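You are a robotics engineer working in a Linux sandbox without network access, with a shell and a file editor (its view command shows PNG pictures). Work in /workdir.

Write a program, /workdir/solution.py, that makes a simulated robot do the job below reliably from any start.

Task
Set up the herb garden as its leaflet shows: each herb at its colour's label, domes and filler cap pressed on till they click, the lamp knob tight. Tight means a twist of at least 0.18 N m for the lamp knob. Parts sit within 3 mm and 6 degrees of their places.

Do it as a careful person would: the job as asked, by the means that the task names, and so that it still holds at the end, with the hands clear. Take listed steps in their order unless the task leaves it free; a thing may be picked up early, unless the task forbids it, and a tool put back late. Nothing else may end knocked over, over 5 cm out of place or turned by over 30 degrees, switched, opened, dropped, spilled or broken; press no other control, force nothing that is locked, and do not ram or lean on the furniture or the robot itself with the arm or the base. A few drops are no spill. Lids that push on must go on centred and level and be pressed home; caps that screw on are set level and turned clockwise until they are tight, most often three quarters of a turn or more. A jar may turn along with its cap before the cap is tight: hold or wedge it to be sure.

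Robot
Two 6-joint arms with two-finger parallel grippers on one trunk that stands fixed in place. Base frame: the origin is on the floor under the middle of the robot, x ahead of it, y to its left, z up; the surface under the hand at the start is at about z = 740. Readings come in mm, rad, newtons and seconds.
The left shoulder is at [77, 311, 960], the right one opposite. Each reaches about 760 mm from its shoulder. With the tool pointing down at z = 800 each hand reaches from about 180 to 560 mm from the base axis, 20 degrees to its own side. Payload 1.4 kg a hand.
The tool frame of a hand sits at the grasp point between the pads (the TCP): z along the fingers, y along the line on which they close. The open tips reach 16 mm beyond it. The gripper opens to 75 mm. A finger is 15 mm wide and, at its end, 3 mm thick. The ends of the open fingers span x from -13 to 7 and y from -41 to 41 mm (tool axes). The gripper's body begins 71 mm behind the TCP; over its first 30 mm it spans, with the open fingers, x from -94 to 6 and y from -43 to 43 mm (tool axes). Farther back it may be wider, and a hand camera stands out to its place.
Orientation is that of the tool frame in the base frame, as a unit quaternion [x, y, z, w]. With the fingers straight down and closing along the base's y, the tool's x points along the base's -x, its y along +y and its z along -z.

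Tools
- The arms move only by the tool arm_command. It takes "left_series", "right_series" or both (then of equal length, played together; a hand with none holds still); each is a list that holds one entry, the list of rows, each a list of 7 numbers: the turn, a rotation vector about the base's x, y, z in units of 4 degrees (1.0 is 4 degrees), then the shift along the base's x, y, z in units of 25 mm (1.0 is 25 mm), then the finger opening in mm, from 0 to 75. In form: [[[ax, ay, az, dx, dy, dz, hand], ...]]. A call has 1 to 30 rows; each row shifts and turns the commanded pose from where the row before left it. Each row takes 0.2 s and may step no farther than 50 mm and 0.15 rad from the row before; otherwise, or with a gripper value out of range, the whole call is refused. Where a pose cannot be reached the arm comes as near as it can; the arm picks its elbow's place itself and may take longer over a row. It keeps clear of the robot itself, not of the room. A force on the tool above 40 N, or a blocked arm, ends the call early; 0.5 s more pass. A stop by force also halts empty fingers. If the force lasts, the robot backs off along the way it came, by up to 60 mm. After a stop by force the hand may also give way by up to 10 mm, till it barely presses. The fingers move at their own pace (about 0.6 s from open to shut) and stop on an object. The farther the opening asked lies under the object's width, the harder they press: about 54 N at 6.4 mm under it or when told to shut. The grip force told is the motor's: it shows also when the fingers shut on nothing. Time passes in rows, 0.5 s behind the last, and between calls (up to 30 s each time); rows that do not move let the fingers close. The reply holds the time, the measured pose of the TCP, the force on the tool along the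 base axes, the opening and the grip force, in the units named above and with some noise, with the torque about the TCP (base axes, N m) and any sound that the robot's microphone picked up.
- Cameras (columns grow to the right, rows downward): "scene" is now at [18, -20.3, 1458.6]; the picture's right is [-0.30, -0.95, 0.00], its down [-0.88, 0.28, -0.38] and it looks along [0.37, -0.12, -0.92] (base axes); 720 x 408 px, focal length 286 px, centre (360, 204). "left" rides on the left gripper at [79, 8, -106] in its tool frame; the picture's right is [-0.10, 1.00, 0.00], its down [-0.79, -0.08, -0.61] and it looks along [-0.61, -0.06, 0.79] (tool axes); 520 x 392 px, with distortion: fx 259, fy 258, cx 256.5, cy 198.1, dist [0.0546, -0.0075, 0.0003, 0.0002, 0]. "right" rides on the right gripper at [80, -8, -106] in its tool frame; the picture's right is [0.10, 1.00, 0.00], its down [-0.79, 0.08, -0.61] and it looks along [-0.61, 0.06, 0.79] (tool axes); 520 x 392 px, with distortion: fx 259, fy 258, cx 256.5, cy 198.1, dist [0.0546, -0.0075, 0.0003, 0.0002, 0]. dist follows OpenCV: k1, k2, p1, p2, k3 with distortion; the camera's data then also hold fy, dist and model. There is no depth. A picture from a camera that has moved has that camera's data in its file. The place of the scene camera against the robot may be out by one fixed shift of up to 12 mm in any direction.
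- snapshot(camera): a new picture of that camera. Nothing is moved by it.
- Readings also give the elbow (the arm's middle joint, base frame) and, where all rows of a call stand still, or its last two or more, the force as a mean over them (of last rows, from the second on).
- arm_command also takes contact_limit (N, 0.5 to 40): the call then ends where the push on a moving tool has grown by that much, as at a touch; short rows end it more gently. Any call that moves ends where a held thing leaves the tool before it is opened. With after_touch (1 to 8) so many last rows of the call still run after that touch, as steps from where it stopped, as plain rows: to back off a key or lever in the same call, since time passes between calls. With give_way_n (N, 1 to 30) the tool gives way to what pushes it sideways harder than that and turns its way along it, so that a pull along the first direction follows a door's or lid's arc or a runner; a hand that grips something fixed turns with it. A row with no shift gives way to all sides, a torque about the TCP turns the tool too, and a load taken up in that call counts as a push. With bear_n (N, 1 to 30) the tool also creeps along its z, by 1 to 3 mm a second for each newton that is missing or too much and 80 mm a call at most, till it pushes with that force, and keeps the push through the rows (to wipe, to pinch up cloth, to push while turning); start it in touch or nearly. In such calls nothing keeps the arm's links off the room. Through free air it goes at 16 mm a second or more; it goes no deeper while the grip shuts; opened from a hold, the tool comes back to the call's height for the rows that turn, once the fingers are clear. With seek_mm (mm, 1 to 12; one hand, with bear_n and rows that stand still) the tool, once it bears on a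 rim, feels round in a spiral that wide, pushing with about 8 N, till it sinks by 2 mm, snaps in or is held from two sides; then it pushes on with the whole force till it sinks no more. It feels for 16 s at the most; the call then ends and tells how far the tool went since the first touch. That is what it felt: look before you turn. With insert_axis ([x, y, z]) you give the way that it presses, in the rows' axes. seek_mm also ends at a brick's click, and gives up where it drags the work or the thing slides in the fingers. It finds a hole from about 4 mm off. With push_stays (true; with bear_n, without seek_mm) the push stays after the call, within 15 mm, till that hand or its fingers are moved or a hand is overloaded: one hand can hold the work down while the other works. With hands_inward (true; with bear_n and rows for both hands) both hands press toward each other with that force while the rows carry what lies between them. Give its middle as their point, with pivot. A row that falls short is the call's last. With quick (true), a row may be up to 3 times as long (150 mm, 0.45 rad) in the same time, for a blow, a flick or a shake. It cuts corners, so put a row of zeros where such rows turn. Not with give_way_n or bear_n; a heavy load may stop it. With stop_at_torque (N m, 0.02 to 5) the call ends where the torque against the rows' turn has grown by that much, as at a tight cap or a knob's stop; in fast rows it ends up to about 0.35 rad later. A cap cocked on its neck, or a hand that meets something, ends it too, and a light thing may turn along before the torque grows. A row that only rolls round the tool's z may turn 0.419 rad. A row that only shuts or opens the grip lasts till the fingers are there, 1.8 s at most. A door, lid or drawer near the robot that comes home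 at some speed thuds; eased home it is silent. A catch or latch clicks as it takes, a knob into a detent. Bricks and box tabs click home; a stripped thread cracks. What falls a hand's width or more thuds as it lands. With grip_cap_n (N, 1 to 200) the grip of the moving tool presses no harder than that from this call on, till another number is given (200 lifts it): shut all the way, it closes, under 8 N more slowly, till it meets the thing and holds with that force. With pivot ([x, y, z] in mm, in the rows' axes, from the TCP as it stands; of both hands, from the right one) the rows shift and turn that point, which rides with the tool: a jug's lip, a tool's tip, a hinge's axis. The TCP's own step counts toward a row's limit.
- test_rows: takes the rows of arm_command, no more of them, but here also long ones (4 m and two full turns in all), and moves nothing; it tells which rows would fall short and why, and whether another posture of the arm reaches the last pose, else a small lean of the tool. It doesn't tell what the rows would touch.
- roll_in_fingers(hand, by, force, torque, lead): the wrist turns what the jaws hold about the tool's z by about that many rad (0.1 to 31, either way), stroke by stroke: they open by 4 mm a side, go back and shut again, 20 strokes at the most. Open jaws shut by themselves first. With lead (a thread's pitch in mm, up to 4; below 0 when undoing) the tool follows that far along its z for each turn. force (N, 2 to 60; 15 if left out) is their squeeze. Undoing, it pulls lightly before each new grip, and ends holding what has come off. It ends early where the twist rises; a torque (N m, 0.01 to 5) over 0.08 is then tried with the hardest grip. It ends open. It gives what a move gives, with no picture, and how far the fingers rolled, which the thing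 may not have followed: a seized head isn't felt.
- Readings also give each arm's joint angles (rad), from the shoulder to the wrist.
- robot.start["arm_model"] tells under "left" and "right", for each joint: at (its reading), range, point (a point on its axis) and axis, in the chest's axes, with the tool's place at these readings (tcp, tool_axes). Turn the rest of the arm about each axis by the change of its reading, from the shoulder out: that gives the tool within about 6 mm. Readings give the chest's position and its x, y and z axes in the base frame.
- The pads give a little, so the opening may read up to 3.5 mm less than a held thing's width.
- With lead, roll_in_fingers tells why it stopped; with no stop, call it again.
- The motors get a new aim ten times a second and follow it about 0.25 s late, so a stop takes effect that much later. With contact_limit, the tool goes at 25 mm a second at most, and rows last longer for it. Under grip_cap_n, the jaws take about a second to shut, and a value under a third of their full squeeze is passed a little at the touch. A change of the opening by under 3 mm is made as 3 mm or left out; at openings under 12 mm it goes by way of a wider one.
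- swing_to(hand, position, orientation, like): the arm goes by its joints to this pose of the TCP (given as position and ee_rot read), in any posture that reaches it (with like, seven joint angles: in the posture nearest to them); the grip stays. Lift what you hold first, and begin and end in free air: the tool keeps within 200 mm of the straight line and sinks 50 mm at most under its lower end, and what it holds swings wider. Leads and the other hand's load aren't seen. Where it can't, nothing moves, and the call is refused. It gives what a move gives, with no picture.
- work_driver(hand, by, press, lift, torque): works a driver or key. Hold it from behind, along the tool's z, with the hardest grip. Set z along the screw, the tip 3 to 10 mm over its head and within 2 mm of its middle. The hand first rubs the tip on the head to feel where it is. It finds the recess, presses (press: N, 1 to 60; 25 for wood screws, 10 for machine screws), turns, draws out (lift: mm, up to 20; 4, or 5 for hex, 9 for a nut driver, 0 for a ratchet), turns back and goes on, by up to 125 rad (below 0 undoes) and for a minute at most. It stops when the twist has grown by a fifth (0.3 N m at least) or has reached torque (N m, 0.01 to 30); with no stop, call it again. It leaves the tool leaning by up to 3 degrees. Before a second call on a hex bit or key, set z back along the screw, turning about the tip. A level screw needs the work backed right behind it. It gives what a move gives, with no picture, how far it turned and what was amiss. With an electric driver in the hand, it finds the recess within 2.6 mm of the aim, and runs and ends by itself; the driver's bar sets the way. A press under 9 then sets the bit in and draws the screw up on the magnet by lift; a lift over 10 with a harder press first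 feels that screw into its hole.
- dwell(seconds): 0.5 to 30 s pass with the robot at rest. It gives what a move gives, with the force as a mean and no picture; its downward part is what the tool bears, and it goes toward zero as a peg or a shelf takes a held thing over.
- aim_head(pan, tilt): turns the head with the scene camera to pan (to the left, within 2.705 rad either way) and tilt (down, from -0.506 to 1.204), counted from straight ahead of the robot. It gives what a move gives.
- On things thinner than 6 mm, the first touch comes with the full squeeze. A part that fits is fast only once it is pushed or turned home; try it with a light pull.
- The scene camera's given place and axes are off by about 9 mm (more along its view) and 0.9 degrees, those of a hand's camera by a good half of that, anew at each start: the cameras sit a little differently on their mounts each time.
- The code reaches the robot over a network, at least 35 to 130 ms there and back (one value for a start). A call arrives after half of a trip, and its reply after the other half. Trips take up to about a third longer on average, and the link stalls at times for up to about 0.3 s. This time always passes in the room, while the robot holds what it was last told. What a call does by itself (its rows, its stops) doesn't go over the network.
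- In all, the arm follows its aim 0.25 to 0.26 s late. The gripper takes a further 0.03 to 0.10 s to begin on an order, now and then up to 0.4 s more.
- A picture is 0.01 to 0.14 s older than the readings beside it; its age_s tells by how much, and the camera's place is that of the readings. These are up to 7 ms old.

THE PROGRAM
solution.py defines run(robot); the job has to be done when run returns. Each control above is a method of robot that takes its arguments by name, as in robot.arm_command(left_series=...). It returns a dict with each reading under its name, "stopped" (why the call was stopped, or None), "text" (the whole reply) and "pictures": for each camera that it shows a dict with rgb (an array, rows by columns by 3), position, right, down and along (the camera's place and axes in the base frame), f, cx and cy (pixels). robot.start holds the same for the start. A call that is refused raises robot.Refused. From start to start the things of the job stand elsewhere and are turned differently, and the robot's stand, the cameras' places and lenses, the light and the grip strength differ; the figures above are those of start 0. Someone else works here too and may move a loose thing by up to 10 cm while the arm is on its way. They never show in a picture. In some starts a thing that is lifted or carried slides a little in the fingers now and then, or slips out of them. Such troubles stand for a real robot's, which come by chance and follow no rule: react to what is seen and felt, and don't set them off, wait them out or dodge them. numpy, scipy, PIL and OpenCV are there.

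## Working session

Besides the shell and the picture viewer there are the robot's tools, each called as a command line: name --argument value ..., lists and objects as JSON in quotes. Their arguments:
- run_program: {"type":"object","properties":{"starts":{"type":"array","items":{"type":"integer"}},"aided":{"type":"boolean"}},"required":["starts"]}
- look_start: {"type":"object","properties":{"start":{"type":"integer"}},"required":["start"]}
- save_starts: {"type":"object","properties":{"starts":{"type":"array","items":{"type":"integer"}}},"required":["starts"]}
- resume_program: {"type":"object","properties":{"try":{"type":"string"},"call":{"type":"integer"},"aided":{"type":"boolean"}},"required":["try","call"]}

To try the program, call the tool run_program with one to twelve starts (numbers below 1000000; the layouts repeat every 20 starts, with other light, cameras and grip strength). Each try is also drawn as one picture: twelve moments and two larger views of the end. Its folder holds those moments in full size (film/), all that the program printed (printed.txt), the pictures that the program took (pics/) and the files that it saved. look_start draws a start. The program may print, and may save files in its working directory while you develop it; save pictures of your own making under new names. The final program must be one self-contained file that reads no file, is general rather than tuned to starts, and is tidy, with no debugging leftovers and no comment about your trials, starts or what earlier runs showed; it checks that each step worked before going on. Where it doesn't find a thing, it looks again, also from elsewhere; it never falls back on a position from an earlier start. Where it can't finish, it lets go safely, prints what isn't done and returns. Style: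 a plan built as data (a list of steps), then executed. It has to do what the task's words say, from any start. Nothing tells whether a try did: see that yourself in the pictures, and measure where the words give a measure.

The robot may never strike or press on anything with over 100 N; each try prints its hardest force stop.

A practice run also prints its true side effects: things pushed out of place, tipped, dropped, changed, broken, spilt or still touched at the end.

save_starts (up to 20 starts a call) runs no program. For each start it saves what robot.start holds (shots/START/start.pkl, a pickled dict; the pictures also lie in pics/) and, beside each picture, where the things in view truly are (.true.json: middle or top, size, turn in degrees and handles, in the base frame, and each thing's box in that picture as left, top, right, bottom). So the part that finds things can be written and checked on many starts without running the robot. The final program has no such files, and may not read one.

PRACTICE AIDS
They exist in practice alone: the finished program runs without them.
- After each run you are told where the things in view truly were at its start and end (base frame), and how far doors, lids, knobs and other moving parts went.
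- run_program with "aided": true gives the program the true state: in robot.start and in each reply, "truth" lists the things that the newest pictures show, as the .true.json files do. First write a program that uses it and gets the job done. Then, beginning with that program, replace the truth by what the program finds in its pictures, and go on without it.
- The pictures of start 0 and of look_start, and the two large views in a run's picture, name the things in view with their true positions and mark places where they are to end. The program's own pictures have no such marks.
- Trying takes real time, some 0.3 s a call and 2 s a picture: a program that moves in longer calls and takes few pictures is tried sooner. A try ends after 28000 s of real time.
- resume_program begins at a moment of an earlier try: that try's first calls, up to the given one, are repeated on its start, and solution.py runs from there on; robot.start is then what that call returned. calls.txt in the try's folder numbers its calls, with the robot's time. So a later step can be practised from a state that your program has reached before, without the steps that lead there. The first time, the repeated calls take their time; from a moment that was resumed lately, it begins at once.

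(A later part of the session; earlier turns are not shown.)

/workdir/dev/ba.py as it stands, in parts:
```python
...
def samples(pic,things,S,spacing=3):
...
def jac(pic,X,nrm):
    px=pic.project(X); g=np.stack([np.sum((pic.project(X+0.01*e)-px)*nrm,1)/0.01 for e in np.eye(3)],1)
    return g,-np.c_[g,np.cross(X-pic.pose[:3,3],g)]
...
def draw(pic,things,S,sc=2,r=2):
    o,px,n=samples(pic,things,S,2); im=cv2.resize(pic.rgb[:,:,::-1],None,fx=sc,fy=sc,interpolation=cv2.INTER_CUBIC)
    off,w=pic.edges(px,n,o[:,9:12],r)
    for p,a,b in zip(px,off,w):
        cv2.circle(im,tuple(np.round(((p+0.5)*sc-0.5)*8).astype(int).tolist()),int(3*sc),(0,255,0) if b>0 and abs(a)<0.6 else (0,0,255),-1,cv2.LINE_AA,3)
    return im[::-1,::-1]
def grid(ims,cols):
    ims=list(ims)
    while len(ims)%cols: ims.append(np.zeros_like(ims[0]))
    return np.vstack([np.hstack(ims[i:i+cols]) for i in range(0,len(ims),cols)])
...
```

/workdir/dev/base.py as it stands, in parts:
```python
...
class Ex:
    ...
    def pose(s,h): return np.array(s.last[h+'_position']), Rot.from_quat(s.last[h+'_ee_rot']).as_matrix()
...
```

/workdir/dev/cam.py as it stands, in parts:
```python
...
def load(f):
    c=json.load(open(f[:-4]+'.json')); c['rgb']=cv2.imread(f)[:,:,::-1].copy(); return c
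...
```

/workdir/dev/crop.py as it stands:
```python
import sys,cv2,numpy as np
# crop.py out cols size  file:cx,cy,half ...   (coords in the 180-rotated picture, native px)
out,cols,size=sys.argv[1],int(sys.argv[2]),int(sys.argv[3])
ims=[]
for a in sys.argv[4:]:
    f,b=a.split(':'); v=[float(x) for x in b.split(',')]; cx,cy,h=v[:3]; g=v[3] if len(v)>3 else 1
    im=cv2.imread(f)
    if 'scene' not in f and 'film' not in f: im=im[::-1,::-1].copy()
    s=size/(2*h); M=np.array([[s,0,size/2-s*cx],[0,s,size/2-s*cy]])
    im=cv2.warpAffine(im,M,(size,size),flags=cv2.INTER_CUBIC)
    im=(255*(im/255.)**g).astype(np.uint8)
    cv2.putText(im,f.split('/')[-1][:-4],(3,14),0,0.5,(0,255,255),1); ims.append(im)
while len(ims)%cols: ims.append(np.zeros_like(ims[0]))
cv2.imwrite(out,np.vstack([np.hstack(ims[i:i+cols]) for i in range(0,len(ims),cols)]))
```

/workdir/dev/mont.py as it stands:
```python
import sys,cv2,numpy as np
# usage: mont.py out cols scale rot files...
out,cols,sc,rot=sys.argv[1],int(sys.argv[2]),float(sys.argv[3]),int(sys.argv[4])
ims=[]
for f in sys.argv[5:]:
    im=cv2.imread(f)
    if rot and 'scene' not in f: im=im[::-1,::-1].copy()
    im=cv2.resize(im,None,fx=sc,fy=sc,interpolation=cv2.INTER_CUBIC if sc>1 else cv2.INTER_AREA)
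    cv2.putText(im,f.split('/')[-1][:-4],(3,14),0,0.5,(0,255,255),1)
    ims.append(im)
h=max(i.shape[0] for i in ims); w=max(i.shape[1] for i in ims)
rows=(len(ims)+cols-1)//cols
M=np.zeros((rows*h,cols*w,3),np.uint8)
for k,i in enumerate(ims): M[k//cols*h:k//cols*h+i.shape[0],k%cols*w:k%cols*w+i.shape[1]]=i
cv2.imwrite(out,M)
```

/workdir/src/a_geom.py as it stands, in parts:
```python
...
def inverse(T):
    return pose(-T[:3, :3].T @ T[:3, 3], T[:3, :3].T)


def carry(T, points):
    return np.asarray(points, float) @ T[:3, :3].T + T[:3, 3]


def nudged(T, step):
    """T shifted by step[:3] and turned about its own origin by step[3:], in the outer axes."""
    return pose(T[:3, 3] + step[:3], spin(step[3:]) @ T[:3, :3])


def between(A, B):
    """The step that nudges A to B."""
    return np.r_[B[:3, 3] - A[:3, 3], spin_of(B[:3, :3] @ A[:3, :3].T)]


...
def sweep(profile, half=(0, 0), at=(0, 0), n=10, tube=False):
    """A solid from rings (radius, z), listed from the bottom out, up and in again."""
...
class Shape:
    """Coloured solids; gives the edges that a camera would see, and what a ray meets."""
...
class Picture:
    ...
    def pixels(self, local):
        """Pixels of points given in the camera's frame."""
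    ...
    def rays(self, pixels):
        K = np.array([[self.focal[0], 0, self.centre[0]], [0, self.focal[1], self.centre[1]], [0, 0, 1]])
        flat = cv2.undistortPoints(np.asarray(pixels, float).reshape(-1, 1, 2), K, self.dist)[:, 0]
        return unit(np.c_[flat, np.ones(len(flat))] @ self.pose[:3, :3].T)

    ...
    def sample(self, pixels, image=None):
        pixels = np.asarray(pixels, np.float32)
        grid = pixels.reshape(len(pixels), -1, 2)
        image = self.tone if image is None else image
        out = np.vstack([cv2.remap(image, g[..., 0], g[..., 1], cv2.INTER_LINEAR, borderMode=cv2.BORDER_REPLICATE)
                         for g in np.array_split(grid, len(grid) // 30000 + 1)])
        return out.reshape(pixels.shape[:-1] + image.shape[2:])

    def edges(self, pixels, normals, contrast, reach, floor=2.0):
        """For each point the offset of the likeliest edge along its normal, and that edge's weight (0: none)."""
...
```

View /workdir/pics/m.png

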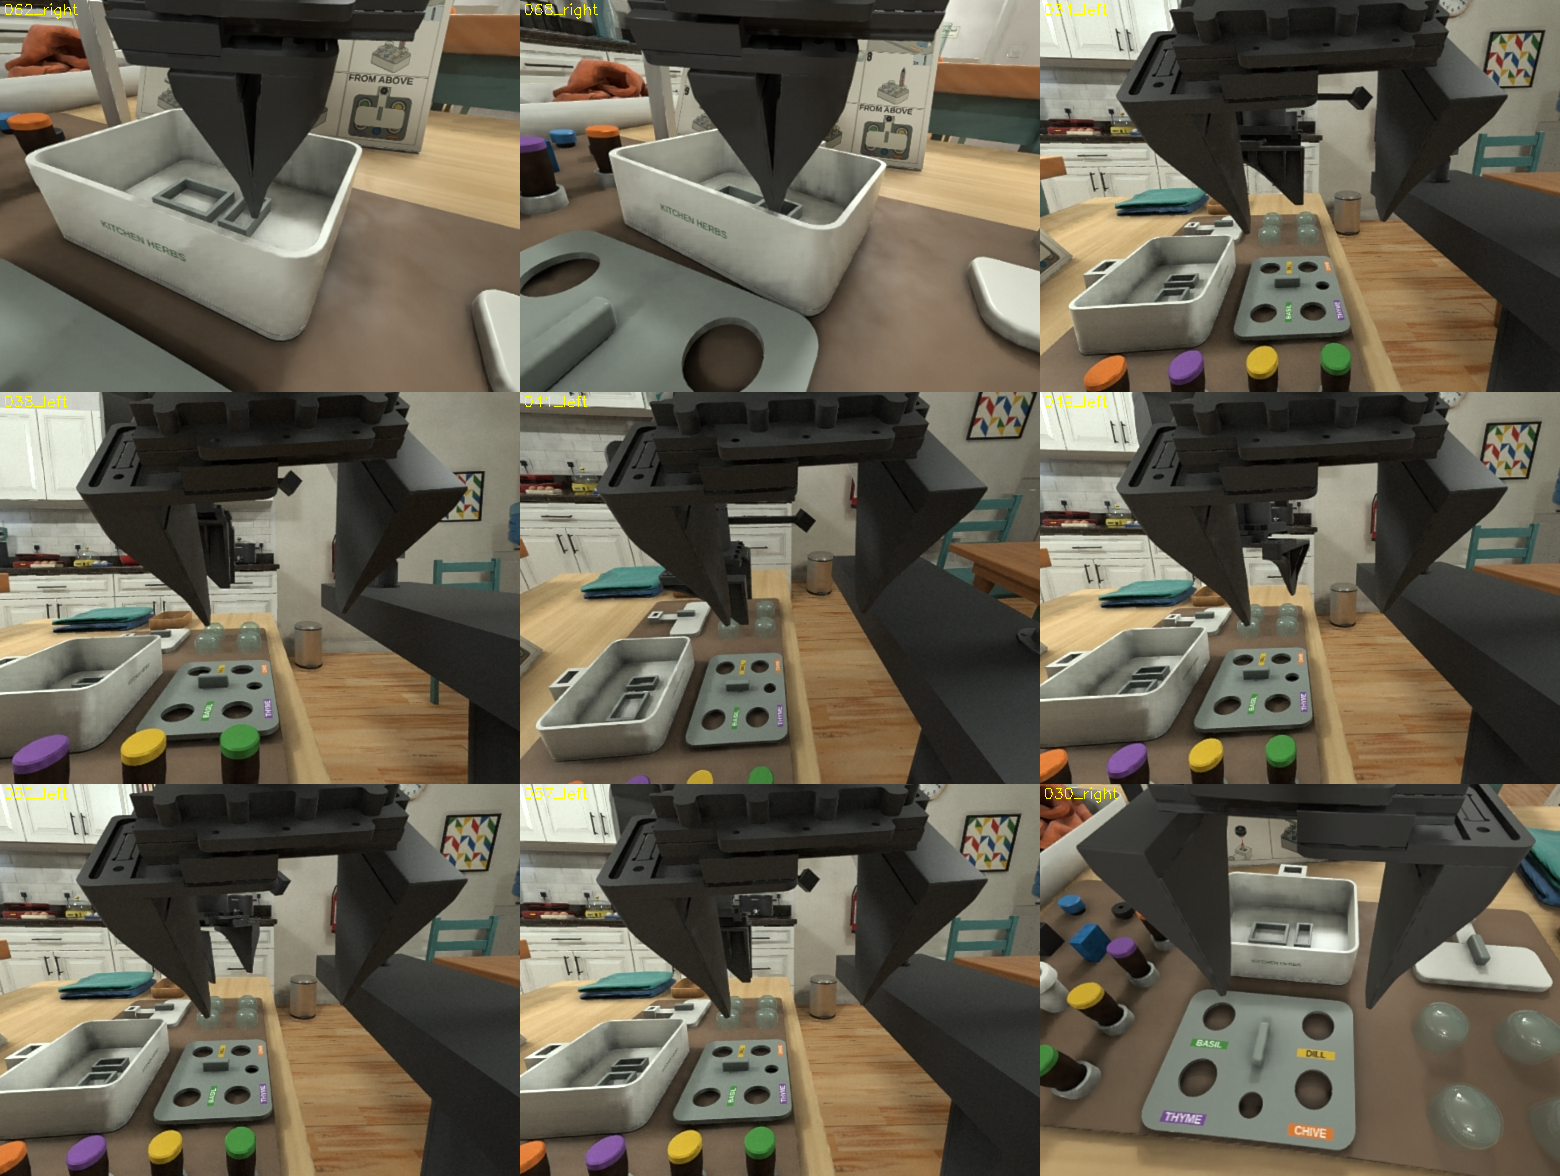

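View /workdir/runs/007_start1/film.png

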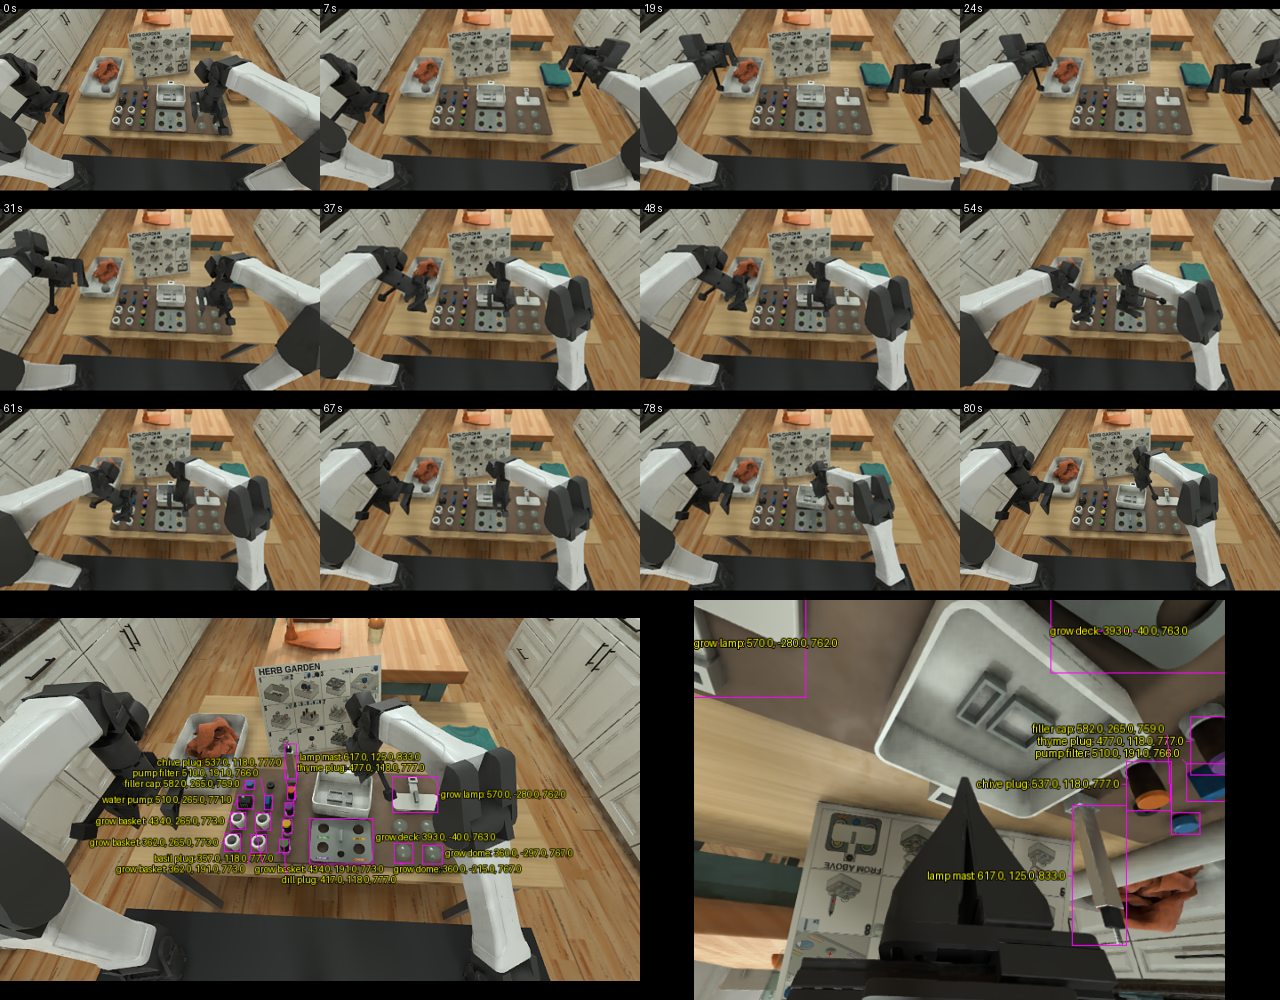

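```bash
cd /workdir; cat > dev/t8.py <<'E'
from base import *; from kin import *
import glob
np.set_printoptions(precision=3, suppress=True, linewidth=160)
st=pickle.load(open('/workdir/shots/1/start.pkl','rb'))
for run,s in (('007_start1',1),('006_start2',2),('005_start1',1)):
  st=pickle.load(open(f'/workdir/shots/{s}/start.pkl','rb'))
  if not os.path.exists(f'/workdir/runs/{run}/calls.pkl'): continue
  C=pickle.load(open(f'/workdir/runs/{run}/calls.pkl','rb'))
  for h in ('left','right'):
    K=Kin(st,h); E=[];T=[]
    for name,kw,r,cmd in C:
        if name!='arm_command' or h+'_series' not in kw: continue
        q=np.array(r[h+'_joint angles'])[[0,1,3,4,5,6]]
        p,R,J,_=K.fk(q,True)
        pr=np.array(r[h+'_position']);Rr=Rot.from_quat(r[h+'_ee_rot']).as_matrix()
        q1,_=K.ik(pr,Rr,q); q2,er=K.ik(*cmd[h],q)
        if er>0.1: continue
        tau=J.T@np.r_[np.array(r[h+'_contact_force'])/1000,r[h+'_ft_torque']]
        E.append(q2-q1);T.append(tau)
    if not E: continue
    E=np.array(E);T=np.array(T)
    print(run,h,len(E))
    for j in range(6):
        a=np.polyfit(E[:,j],T[:,j],1); print('  j',j,'k,b',a,'res',np.std(T[:,j]-np.polyval(a,E[:,j])).round(3),'range',E[:,j].min().round(4),E[:,j].max().round(4))
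print(st['arm_model']['left'])
E
cd dev; python t8.py; cd ..; P=runs/007_start1/pics; python dev/mont.py pics/m.png 2 1.5 1 $P/005_right.png $P/009_right.png $P/012_right.png $P/018_left.png
```

```text
007_start1 left 17
  j 0 k,b [-1.929 -0.025] res 0.276 range -0.0175 0.0148
  j 1 k,b [-1.946  0.078] res 0.214 range -0.013 0.0122
  j 2 k,b [-37.709   0.344] res 0.316 range -0.013 0.0202
  j 3 k,b [12.705  0.31 ] res 0.267 range -0.0262 0.0117
  j 4 k,b [-0.639  0.011] res 0.104 range -0.0078 0.0079
  j 5 k,b [-1.616  0.019] res 0.047 range -0.018 0.0223
007_start1 right 21
  j 0 k,b [-57.713  -0.075] res 0.287 range -0.0087 0.0143
  j 1 k,b [ 8.78  -0.205] res 0.598 range -0.0234 0.0143
  j 2 k,b [-69.719   0.308] res 0.749 range -0.0161 0.0293
  j 3 k,b [-18.035   0.107] res 0.518 range -0.0216 0.0938
  j 4 k,b [-7.624  0.032] res 0.142 range -0.0365 0.0025
  j 5 k,b [-5.97 -0.02] res 0.043 range -0.0105 0.0131
006_start2 left 78
  j 0 k,b [-15.524  -0.076] res 0.322 range -0.0103 0.0066
  j 1 k,b [9.358 0.071] res 0.676 range -0.0359 0.037
  j 2 k,b [-41.543  -0.2  ] res 1.112 range -0.0473 0.0441
  j 3 k,b [45.645 -0.195] res 0.877 range -0.0261 0.0423
  j 4 k,b [-1.658  0.016] res 0.1 range -0.0103 0.0114
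  j 5 k,b [-3.45 -0.01] res 0.048 range -0.0103 0.0076
006_start2 right 7
  j 0 k,b [-34.386  -0.066] res 0.101 range -0.011 0.011
  j 1 k,b [3.654 0.25 ] res 0.522 range -0.015 0.0268
  j 2 k,b [-27.782  -0.044] res 0.957 range -0.0306 0.0173
  j 3 k,b [-14.949   0.026] res 0.689 range -0.0333 0.0459
  j 4 k,b [-7.519  0.023] res 0.062 range -0.0066 0.0067
  j 5 k,b [-2.673  0.002] res 0.019 range -0.011 0.0087
{'at': [-0.5688, 0.08831, 0.0, 1.75144, 1.30655, 1.57935, -0.56723], 'range': [[-2.58309, 3.01942], [-1.53589, 2.05949], [0.0, 0.0], [0.03491, 3.05433], [-1.53589, 1.53589], [0.03491, 3.10669], [-2.05949, 2.05949]], 'point': [[60.0, 300.0, -40.9], [76.9, 310.8, 0.0], [76.9, 310.8, 0.0], [96.5, 323.3, 263.0], [308.9, 459.1, 255.7], [341.9, 480.2, 181.5], [308.3, 459.1, 146.4]], 'axis': [[0.0, 0.0, -1.0], [-0.5386, 0.8426, 0.0], [0.0, 0.0, 0.0], [-0.5386, 0.8426, 0.0], [-0.5386, 0.8426, 0.0], [0.8426, 0.5386, -0.0048], [0.0086, -0.0047, 1.0]], 'slides': [False, False, False, False, False, False, False], 'tcp': [263.2, 459.6, 15.8], 'tool_axes': [[-1.0, -0.0016, 0.0086], [-0.0015, 1.0, 0.0047], [-0.0086, 0.0047, -1.0]]}
```

View /workdir/pics/m.png

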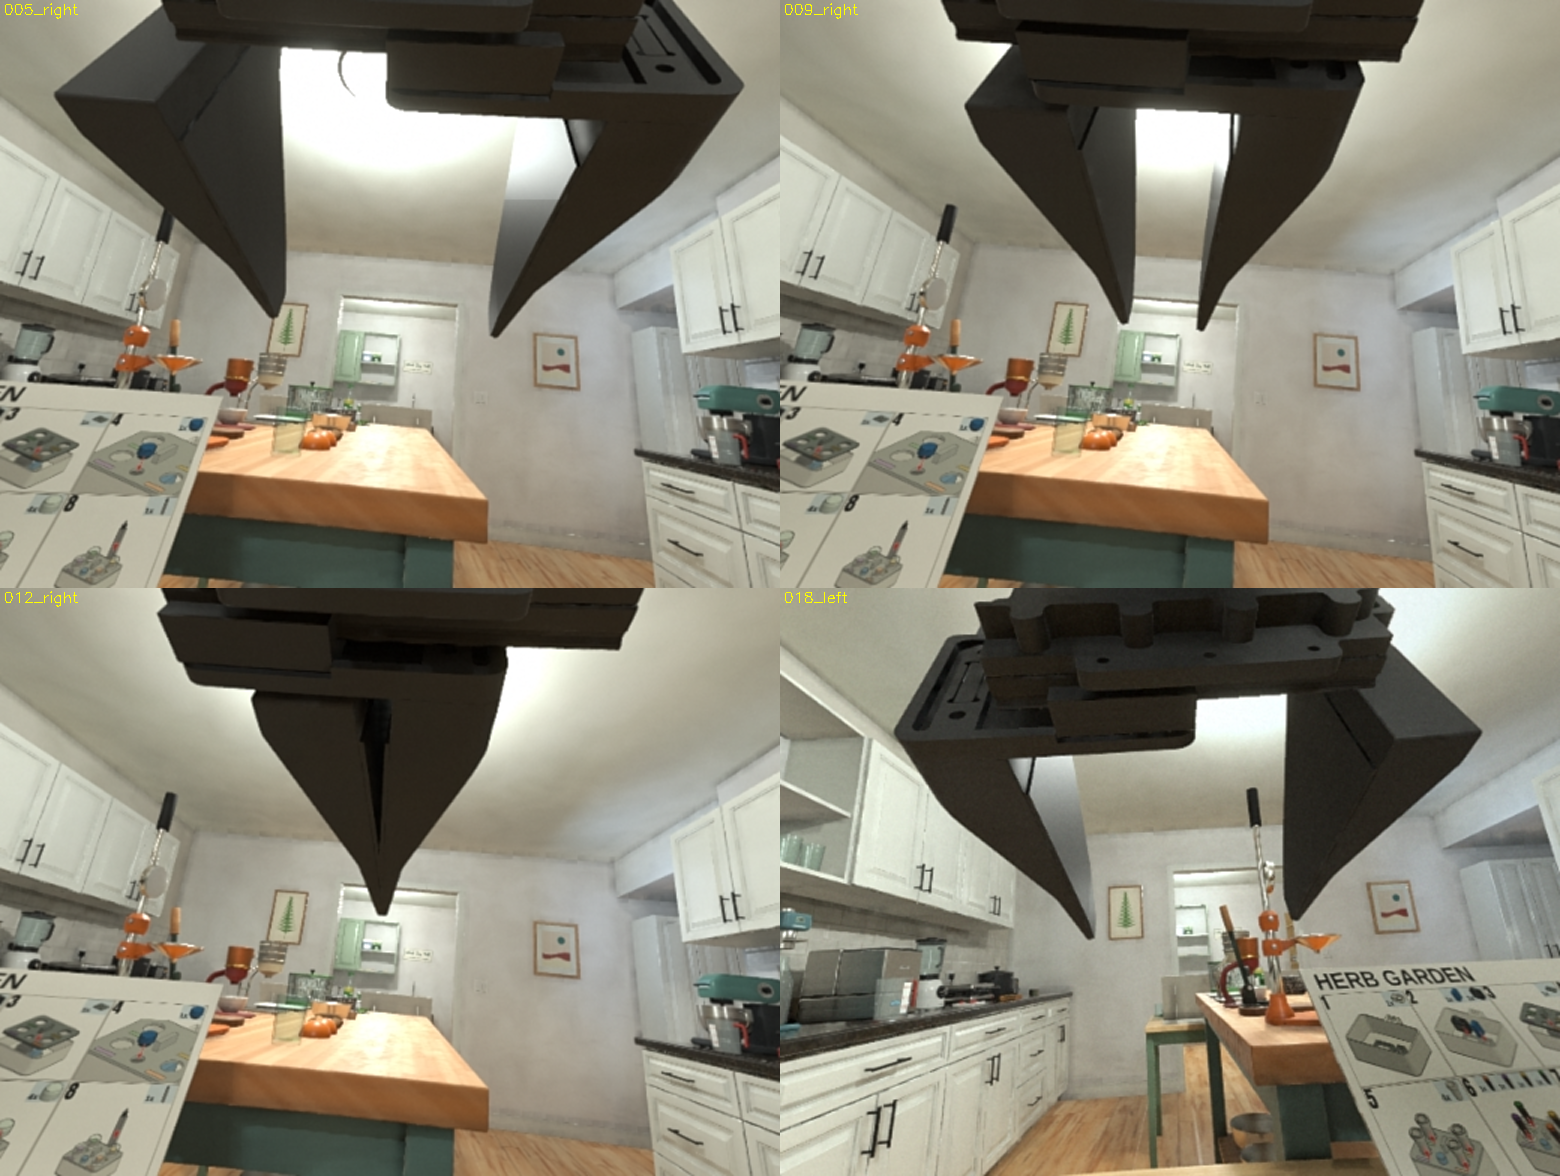

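```bash
cd /workdir; cat > dev/t8.py <<'E'
from base import *; from kin import *
np.set_printoptions(precision=2, suppress=True, linewidth=200)
for run,s in (('007_start1',1),):
  st=pickle.load(open(f'/workdir/shots/{s}/start.pkl','rb'))
  C=pickle.load(open(f'/workdir/runs/{run}/calls.pkl','rb'))
  for h in ('right',):
    K=Kin(st,h); E=[];T=[]
    for name,kw,r,cmd in C:
        if name!='arm_command' or h+'_series' not in kw: continue
        q=np.array(r[h+'_joint angles'])[[0,1,3,4,5,6]]
        p,R,J,_=K.fk(q,True)
        pr=np.array(r[h+'_position']);Rr=Rot.from_quat(r[h+'_ee_rot']).as_matrix()
        q1,_=K.ik(pr,Rr,q); q2,er=K.ik(*cmd[h],q)
        F=np.array(r[h+'_contact_force']); M=np.array(r[h+'_ft_torque'])
        tau=J.T@np.r_[F/1000,M]
        print(np.round((q2-q1)*1000).astype(int),'tau',tau,'F',F,M)
print(C[-3][2]['text'])
E
cd dev; python t8.py
```

```text
[ -6 -10   9 -12 -12  -5] tau [ 0.24  0.09 -0.34 -0.35 -0.09  0.04] F [1.8 0.4 0.2] [-0.01  0.02 -0.04]
[  7   9   2 -12   2   3] tau [-0.54 -0.75 -0.32 -0.07  0.13 -0.04] F [-1.7 -0.8  1.3] [0.   0.02 0.  ]
[  7   9   2 -11   2   3] tau [-0.78 -0.14 -0.03  0.03  0.26 -0.03] F [-0.7 -1.4  0.3] [ 0.02  0.04 -0.03]
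[ 6  9  0 -8  2  4] tau [-0.62 -0.77 -0.53 -0.17  0.16 -0.02] F [-1.  -1.1  1.6] [0.03 0.07 0.01]
[ 3  8  1 -8 -2  4] tau [ 0.25 -0.51 -0.27 -0.06 -0.11  0.01] F [-0.7  0.6  1. ] [-0.01  0.05  0.01]
[ 4  8  1 -8  2  5] tau [-0.4   0.06  0.3   0.23  0.09 -0.04] F [-1.1 -0.7 -0.1] [0.01 0.1  0.04]
[ -9   0 -16  11   0 -11] tau [ 0.11  0.37  0.53  0.19 -0.06  0.03] F [-0.3  0.4 -1.4] [ 0.02 -0.06  0.  ]
[-1  3  1  0 -3  5] tau [-0.17  0.05  0.76  0.59  0.15 -0.08] F [-2.5 -1.6 -0.5] [ 0.01 -0.08  0.01]
[  7  14 -10   5  -1  13] tau [-0.2   0.36  0.96  0.74  0.15 -0.12] F [-2.3 -2.3 -0.5] [-0.01 -0.01  0.02]
[  4 -14  10  -7   1   0] tau [-0.35 -0.52 -1.01 -0.69  0.19 -0.05] F [3.  1.2 0.9] [-0.02  0.   -0.05]
[-5 -8  1 -2  0  2] tau [ 0.15 -0.3  -0.16  0.02 -0.11 -0.03] F [-0.3  0.2  0.8] [ 0.04 -0.02  0.03]
[ 7  8  2 -1  2 -3] tau [ 0.06  0.42  1.01  0.75  0.03 -0.08] F [-2.8 -1.8 -0.7] [ 0.01 -0.03  0.  ]
[ 4  7  3 -4 -2 -4] tau [ 0.07  0.46  0.93  0.65  0.03 -0.07] F [-2.4 -1.5 -0.8] [-0.01 -0.01  0.  ]
[ -4   6   4 -16  -6  -3] tau [-0.03  0.6   1.26  1.06  0.01 -0.01] F [-3.8 -1.8 -0.5] [-0.01  0.03 -0.01]
[ -5   2  29 -22  -6  -3] tau [ 0.22 -0.32 -0.16 -0.   -0.06  0.05] F [-0.3  0.4  0.7] [-0.01  0.   -0.03]
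[ 11 -16  25  52 -15   7] tau [-0.66 -0.9  -2.   -1.38  0.19 -0.03] F [5.9 1.3 0. ] [0.02 0.03 0.01]
[ 11  -5  25  68 -27   5] tau [-1.06 -0.9  -2.3  -1.58  0.3  -0.07] F [ 7.2  1.  -0.2] [0.04 0.06 0.04]
[ 12   0  29  80 -33   8] tau [-1.34 -0.95 -1.81 -1.13  0.48 -0.15] F [ 5.5 -0.5  0.6] [-0.01 -0.01  0.05]
[ 14   4  28  94 -36   9] tau [-0.72 -1.57 -2.54 -1.48  0.3  -0.04] F [5.8 1.3 1.6] [-0.02 -0.05 -0.01]
[-6  9  3  1 -8 -6] tau [ 0.37  0.61  1.49  1.14 -0.09  0.03] F [-4.9 -1.4  0.2] [ 0.   -0.07 -0.03]
[ -3 -23   2   3  -7  -1] tau [ 0.5   0.46  0.31  0.06 -0.17  0.07] F [-0.7  0.8 -1. ] [ 0.03 -0.04 -0.02]
clock: 76.6
left_position: [297.8, 351.1, 999.9]
left_ee_rot: [0.005, 1.0, -0.001, 0.002]
left_contact_force: [-0.6, -0.1, -1.4]
left_ft_torque: [-0.02, -0.01, 0.0]
left_grip_width: 74.8
left_finger_force: 0.0
left_joint angles: [-0.18, 0.052, 0.0, 1.691, 1.395, 1.567, -0.19]
left_elbow: [92.9, 306.0, 1223.8]
right_position: [475.0, -85.4, 816.7]
right_ee_rot: [-0.16, 0.958, 0.031, 0.235]
right_contact_force: [5.8, 1.3, 1.6]
right_ft_torque: [-0.02, -0.05, -0.01]
right_grip_width: 0.0
right_finger_force: 36.7
right_joint angles: [0.496, 0.634, 0.0, 1.682, 0.354, 1.662, 0.143]
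right_elbow: [215.0, -216.0, 1172.8]
right joints allow a turn about the tool's z of: [1.92, -2.269]
chest position: [-0.1, 0.0, 960.0]
chest axes: [[1.0, 0.0, -0.0001], [0.0, 1.0, 0.0], [0.0001, 0.0, 1.0]]
head pan, tilt: [0.03, 0.976]
```

```bash
cd /workdir; cat > dev/t9.py <<'E'
from ba import *
L=pickle.load(open('/workdir/runs/007_start1/log.pkl','rb'))
def toolpic(e):
    n,h,p,r=e; q=Picture(p); T=pose(r[h+'_position'],Rotation.from_quat(r[h+'_ee_rot']).as_matrix())
    q.told=q.pose=inverse(T)@q.told; q.w=r[h+'_grip_width']; q.hand=h; return q
P={75:toolpic(L[0]),24:toolpic(L[2]),0:toolpic(L[3])}
print(P[75].told)
def tri(obs):
    A=np.zeros((3,3));b=np.zeros(3)
    for w,s,u,v in obs:
        p=P[w]; px=np.array([[519-(u+.5)/1.5+.5,391-(v+.5)/1.5+.5]]); d=p.rays(px)[0]; e=p.pose[:3,3]-[0,s*p.w/2,0]
        M=np.eye(3)-np.outer(d,d); A+=M;b+=M@e
    return np.linalg.solve(A,b)
for n,o in dict(tip=[(75,1,274,316),(24,1,347,322),(0,1,381,326)],kink=[(75,1,232,268),(24,1,315,272),(0,1,357,275)],kink2=[(75,1,85,137),(24,1,195,145),(0,1,257,147)],corner=[(75,1,57,97),(24,1,185,105),(0,1,252,108)],inb=[(75,1,155,103),(24,1,286,107),(0,1,362,110)],far=[(75,1,285,290),(24,1,355,294)],far2=[(75,1,280,100),(24,1,356,110)],
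  tipR=[(75,-1,496,336),(24,-1,421,329),(0,-1,385,326)],kinkR=[(75,-1,530,290),(24,-1,447,283),(0,-1,403,280)],kink2R=[(75,-1,680,185),(24,-1,550,168),(0,-1,487,160)],cornerR=[(75,-1,742,85),(24,-1,584,76),(0,-1,507,66)],farR=[(75,-1,512,140),(24,-1,436,130)]).items(): print(n,tri(o))
E
cd dev; python t9.py; cd ..; P=runs/007_start1/pics; python dev/crop.py pics/m.png 3 520 $P/005_right.png:160,170,55,0.5 $P/005_right.png:360,180,55,0.5 $P/012_right.png:255,170,55,0.5 $P/034_left.png:260,130,85,0.5 $P/049_left.png:250,140,75,0.5 $P/041_left.png:240,150,95,0.5
```

```text
[[   0.1    -0.79   -0.61   79.45]
 [   1.      0.08    0.06   -8.62]
 [  -0.     -0.61    0.79 -106.27]
 [   0.      0.      0.      1.  ]]
tip [8.41 3.16 6.5 ]
kink [  7.42  10.07 -18.07]
kink2 [  6.55  29.15 -57.9 ]
corner [  9.26  26.03 -67.99]
inb [ 12.53   4.63 -70.45]
far [-2.31  1.82  4.63]
far2 [-45.11   4.36 -41.12]
tipR [8.14 1.8  7.42]
kinkR [  4.82  -4.14 -14.51]
kink2R [  9.49 -20.27 -58.67]
cornerR [  7.5  -20.55 -75.58]
farR [-44.28   1.86 -33.96]
```

View /workdir/pics/m.png

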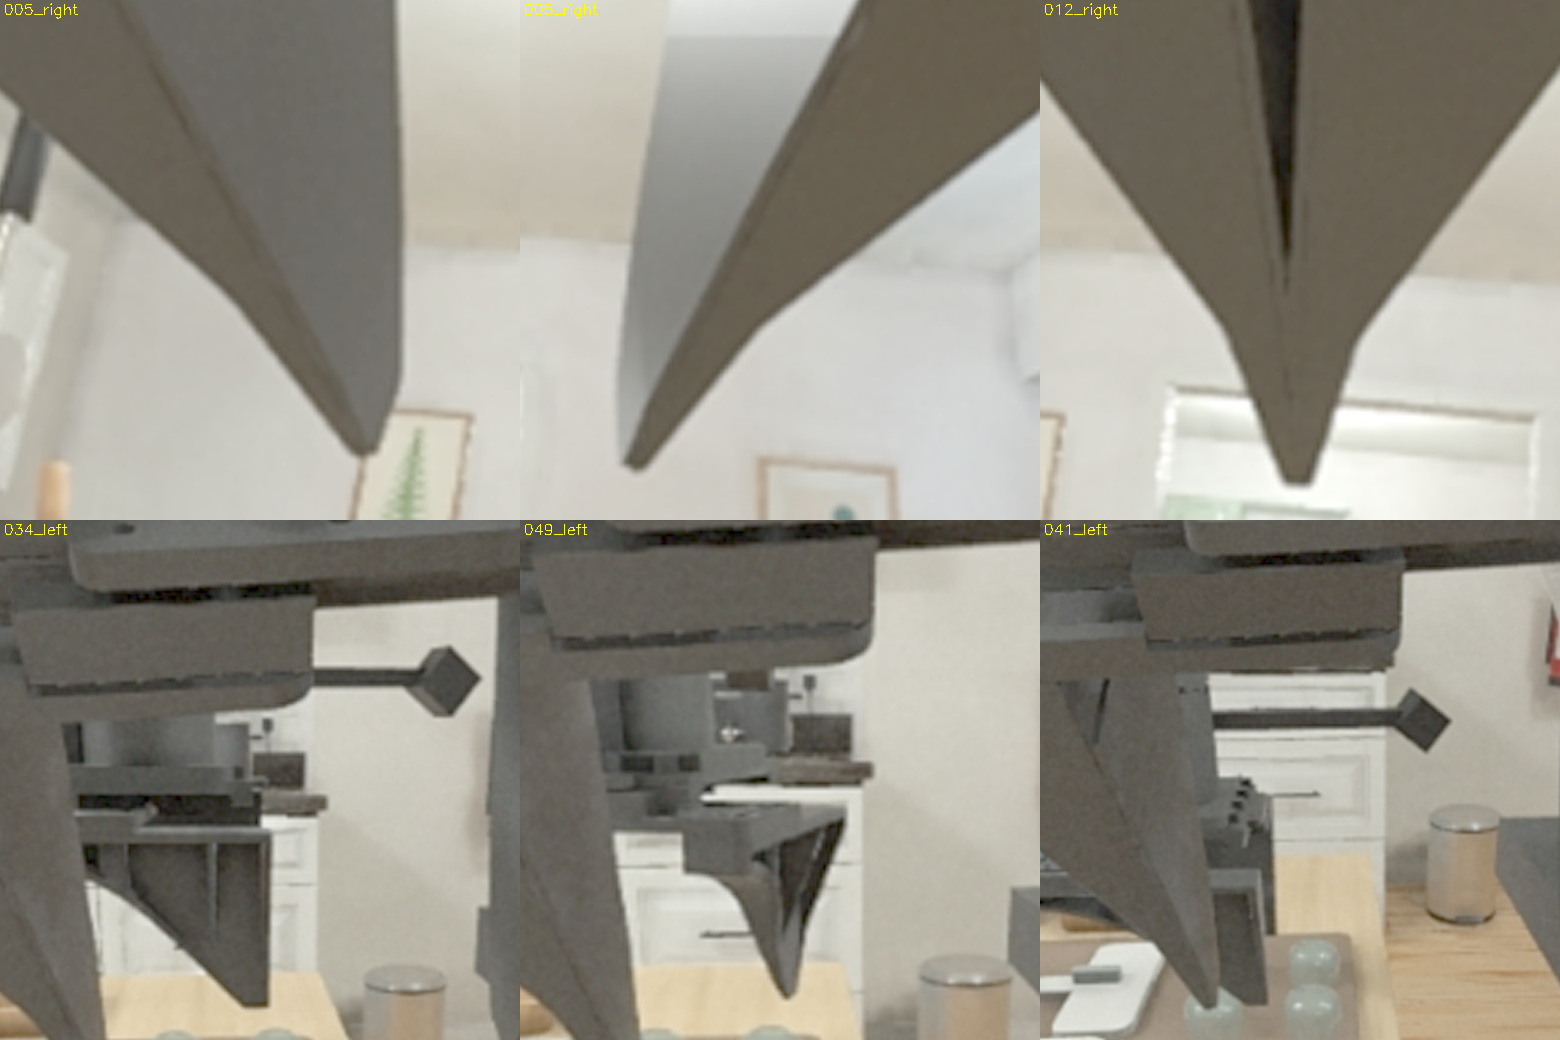

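```bash
cd /workdir; cat > dev/t10.py <<'E'
from ba import *
def toolpic(e):
    n,h,p,r=e; q=Picture(p); T=pose(r[h+'_position'],Rotation.from_quat(r[h+'_ee_rot']).as_matrix())
    q.told=q.pose=inverse(T)@q.told; q.w=r[h+'_grip_width']; q.hand=h; return q
sets=[]
for s in (1,3,4,5,6,7,8,9):
    L=pickle.load(open(f'/workdir/runs/007_start{s}/log.pkl','rb'))
    sets+=[[toolpic(e) for e in L[0:4]],[toolpic(e) for e in L[4:8]]]
# per level: z, near, far, inner, outer
P=np.array([[7,7,-2,0,1.2],[-16,7,-22,0,6.5],[-38,7,-45,1,15],[-58,7,-72,2,24.5],[-68,7,-88,3,23.5]],float)
def loft(P,side):
    pts=np.array([[(n,i,z),(n,o,z),(f,o,z),(f,i,z)] for z,n,f,i,o in P[::-1]]).reshape(-1,3)
    faces=sweep([(0,k) for k in range(len(P))],(1,1),n=0)[1]
    if side<0: pts=pts*[1,-1,1]; faces=faces[:,::-1]
    return pts,faces
def mk(P): return {s:Shape([((40,38,35),loft(P,s))]) for s in (1,-1)}
def things(p): return [(s,pose((0,s*p.w/2,0))) for s in (1,-1)]
def smp(p,S):
    o,px,n=samples(p,things(p),S,2); k=(np.linalg.norm(o[:,9:12],axis=1)>100)&(o[:,5]>-62); o=o[k]; o[:,9:12]=np.sign(o[:,9:10])*50
    return o,px[k],n[k]
S=mk(P)
for st in sets:
    best=(-1,)
    o=[smp(p,S) for p in st]
    for dz in range(-9,10,3):
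      for dx in range(-12,13,2):
        for dy in range(-8,9,1):
          sc=0
          for p,(oo,px,n) in zip(st[::2],o[::2]):
            T=p.told@pose((dy,dx,dz)); q=p.pixels(carry(inverse(T),oo[::3,3:6])); 
            d=(p.sample(q+2*n[::3])-p.sample(q-2*n[::3])).mean(1)*np.sign(oo[::3,9]); sc+=np.tanh(d/60).sum()
          if sc>best[0]: best=(sc,T)
    for p in st: p.pose=best[1]
for r in (6,5,4,3,3,2,2,2):
    S=mk(P); N=P.size+6*len(sets); Js=[];offs=[];ws=[]
    dV={s:[(loft(P+0.01*np.eye(P.size)[j].reshape(P.shape),s)[0]-loft(P,s)[0])/0.01 for j in range(P.size)] for s in (1,-1)}
    for c,st in enumerate(sets):
        for p in st:
            o,px,n=smp(p,S); off,w=p.edges(px,n,o[:,9:12],r,4); g,Jc=jac(p,o[:,3:6],n); J=np.zeros((len(o),N)); J[:,P.size+6*c:P.size+6*c+6]=Jc
            for a,s in enumerate((1,-1)):
                m=o[:,0]==a; e=S[s].ends[o[m,1].astype(int)]; t=o[m,2:3]
                for j in range(P.size): J[m,j]=np.sum((dV[s][j][e[:,0]]*(1-t)+dV[s][j][e[:,1]]*t)*g[m],1)
            Js.append(J);offs.append(off);ws.append(w)
    J=np.vstack(Js);off=np.concatenate(offs);w=np.concatenate(ws)
    sig=np.r_[np.full(P.size,.5),np.tile([3,3,3,.006,.006,.006],len(sets))]; x0=np.r_[np.zeros(P.size),np.concatenate([between(st[0].told,st[0].pose) for st in sets])]
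    Pm=1/sig**2; x=np.zeros(N)
    for it in range(6):
        ww=w/(1+((off-J@x)/(0.25*r))**2); x=np.linalg.solve(J.T@(J*ww[:,None])+np.diag(Pm),J.T@(ww*off)-Pm*x0)
    P=P+x[:P.size].reshape(P.shape)
    for c,st in enumerate(sets):
        T=nudged(st[0].pose,x[P.size+6*c:P.size+6*c+6])
        for p in st: p.pose=T
    m=np.mean([between(st[0].told,st[0].pose)[:3] for st in sets],0)
    P[:,0]-=m[2];P[:,1:3]-=m[0]
    for st in sets:
        T=nudged(st[0].pose,np.r_[-m[0],0,-m[2],0,0,0])
        for p in st: p.pose=T
    print(r,np.median(np.abs((off-J@x)[w>0])),(w>0).mean())
print(P)
for st in sets: d=between(st[0].told,st[0].pose); print(st[0].hand,d[:3],np.degrees(d[3:]),st[0].told[:3,3])
S=mk(P)
cv2.imwrite('/workdir/pics/m.png',grid([draw(p,things(p),S,1.5)[:400] for p in (sets[0][0],sets[1][1],sets[4][2],sets[7][0])],2))
pickle.dump((P,[st[0].pose for st in sets]),open('fing.pkl','wb'))
E
cd dev; time python t10.py
```

```text
6 0.4191161647780848 0.8172377339717679
5 0.4118543924388048 0.8223290658019791
4 0.3886218305810814 0.816361071932299
3 0.35435606068848485 0.8069102237326536
3 0.35488705362617934 0.8114497294218171
2 0.3211021082642744 0.8051331885217788
2 0.3031613208061335 0.805086201958875
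2 0.27636665695887863 0.8044174868390936
[[ 15.7    5.14  -7.63  -0.02   2.62]
 [-12.22   6.08 -30.68   0.66   6.98]
 [-30.99   6.09 -48.53   2.29  14.86]
 [-54.22   7.71 -67.84   2.71  22.75]
 [-63.35   8.59 -89.68   3.07  22.61]]
right [-3.01 -2.12  4.81] [0.58 0.59 0.11] [  79.45   -8.62 -106.27]
left [-0.26  5.62 -6.66] [-0.51 -0.29  0.19] [  79.67    8.22 -105.88]
right [ 6.83  2.02 -2.93] [-0.22 -0.17  0.38] [  79.25   -8.56 -105.27]
left [-1.7  -4.71 -0.6 ] [-0.62  0.09  0.2 ] [  79.79    8.33 -106.55]
right [-4.44 -2.84  0.27] [ 0.25 -0.15 -0.13] [  79.14   -7.11 -106.45]
left [-1.11  2.46 -0.15] [-0.22  0.21  0.  ] [  79.77    7.88 -106.45]
right [ 0.72 -2.61  3.59] [-0.78 -0.1   0.12] [  79.54   -6.74 -105.71]
left [-4.05 -0.42  4.5 ] [-0.06 -0.06  0.14] [  79.84    7.56 -106.33]
right [-0.83  1.29  2.9 ] [0.16 0.13 0.33] [  79.59   -7.   -106.07]
left [ 6.82  2.9  -9.98] [-0.16  0.29 -0.2 ] [  78.68    7.39 -104.82]
right [-5.92  1.32  0.88] [-0.05 -0.84  0.16] [  79.9    -7.51 -107.06]
left [ 0.52 -2.85  6.89] [-0.26 -0.25  0.68] [  79.54    7.74 -106.13]
right [ 0.17 -3.43 -7.48] [-0.05 -0.38 -0.3 ] [  79.64   -8.14 -105.54]
left [ 0.99 -1.99 -1.21] [0.8  0.51 0.05] [  79.67    8.11 -106.4 ]
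right [0.03 0.55 6.27] [-0.12  0.31  0.13] [  79.4    -6.75 -106.87]
left [ 5.22  1.28 -1.1 ] [-0.02  0.28 -0.65] [  79.51    7.36 -106.33]
real	0m7.725s
user	0m8.832s
sys	0m0.336s
```

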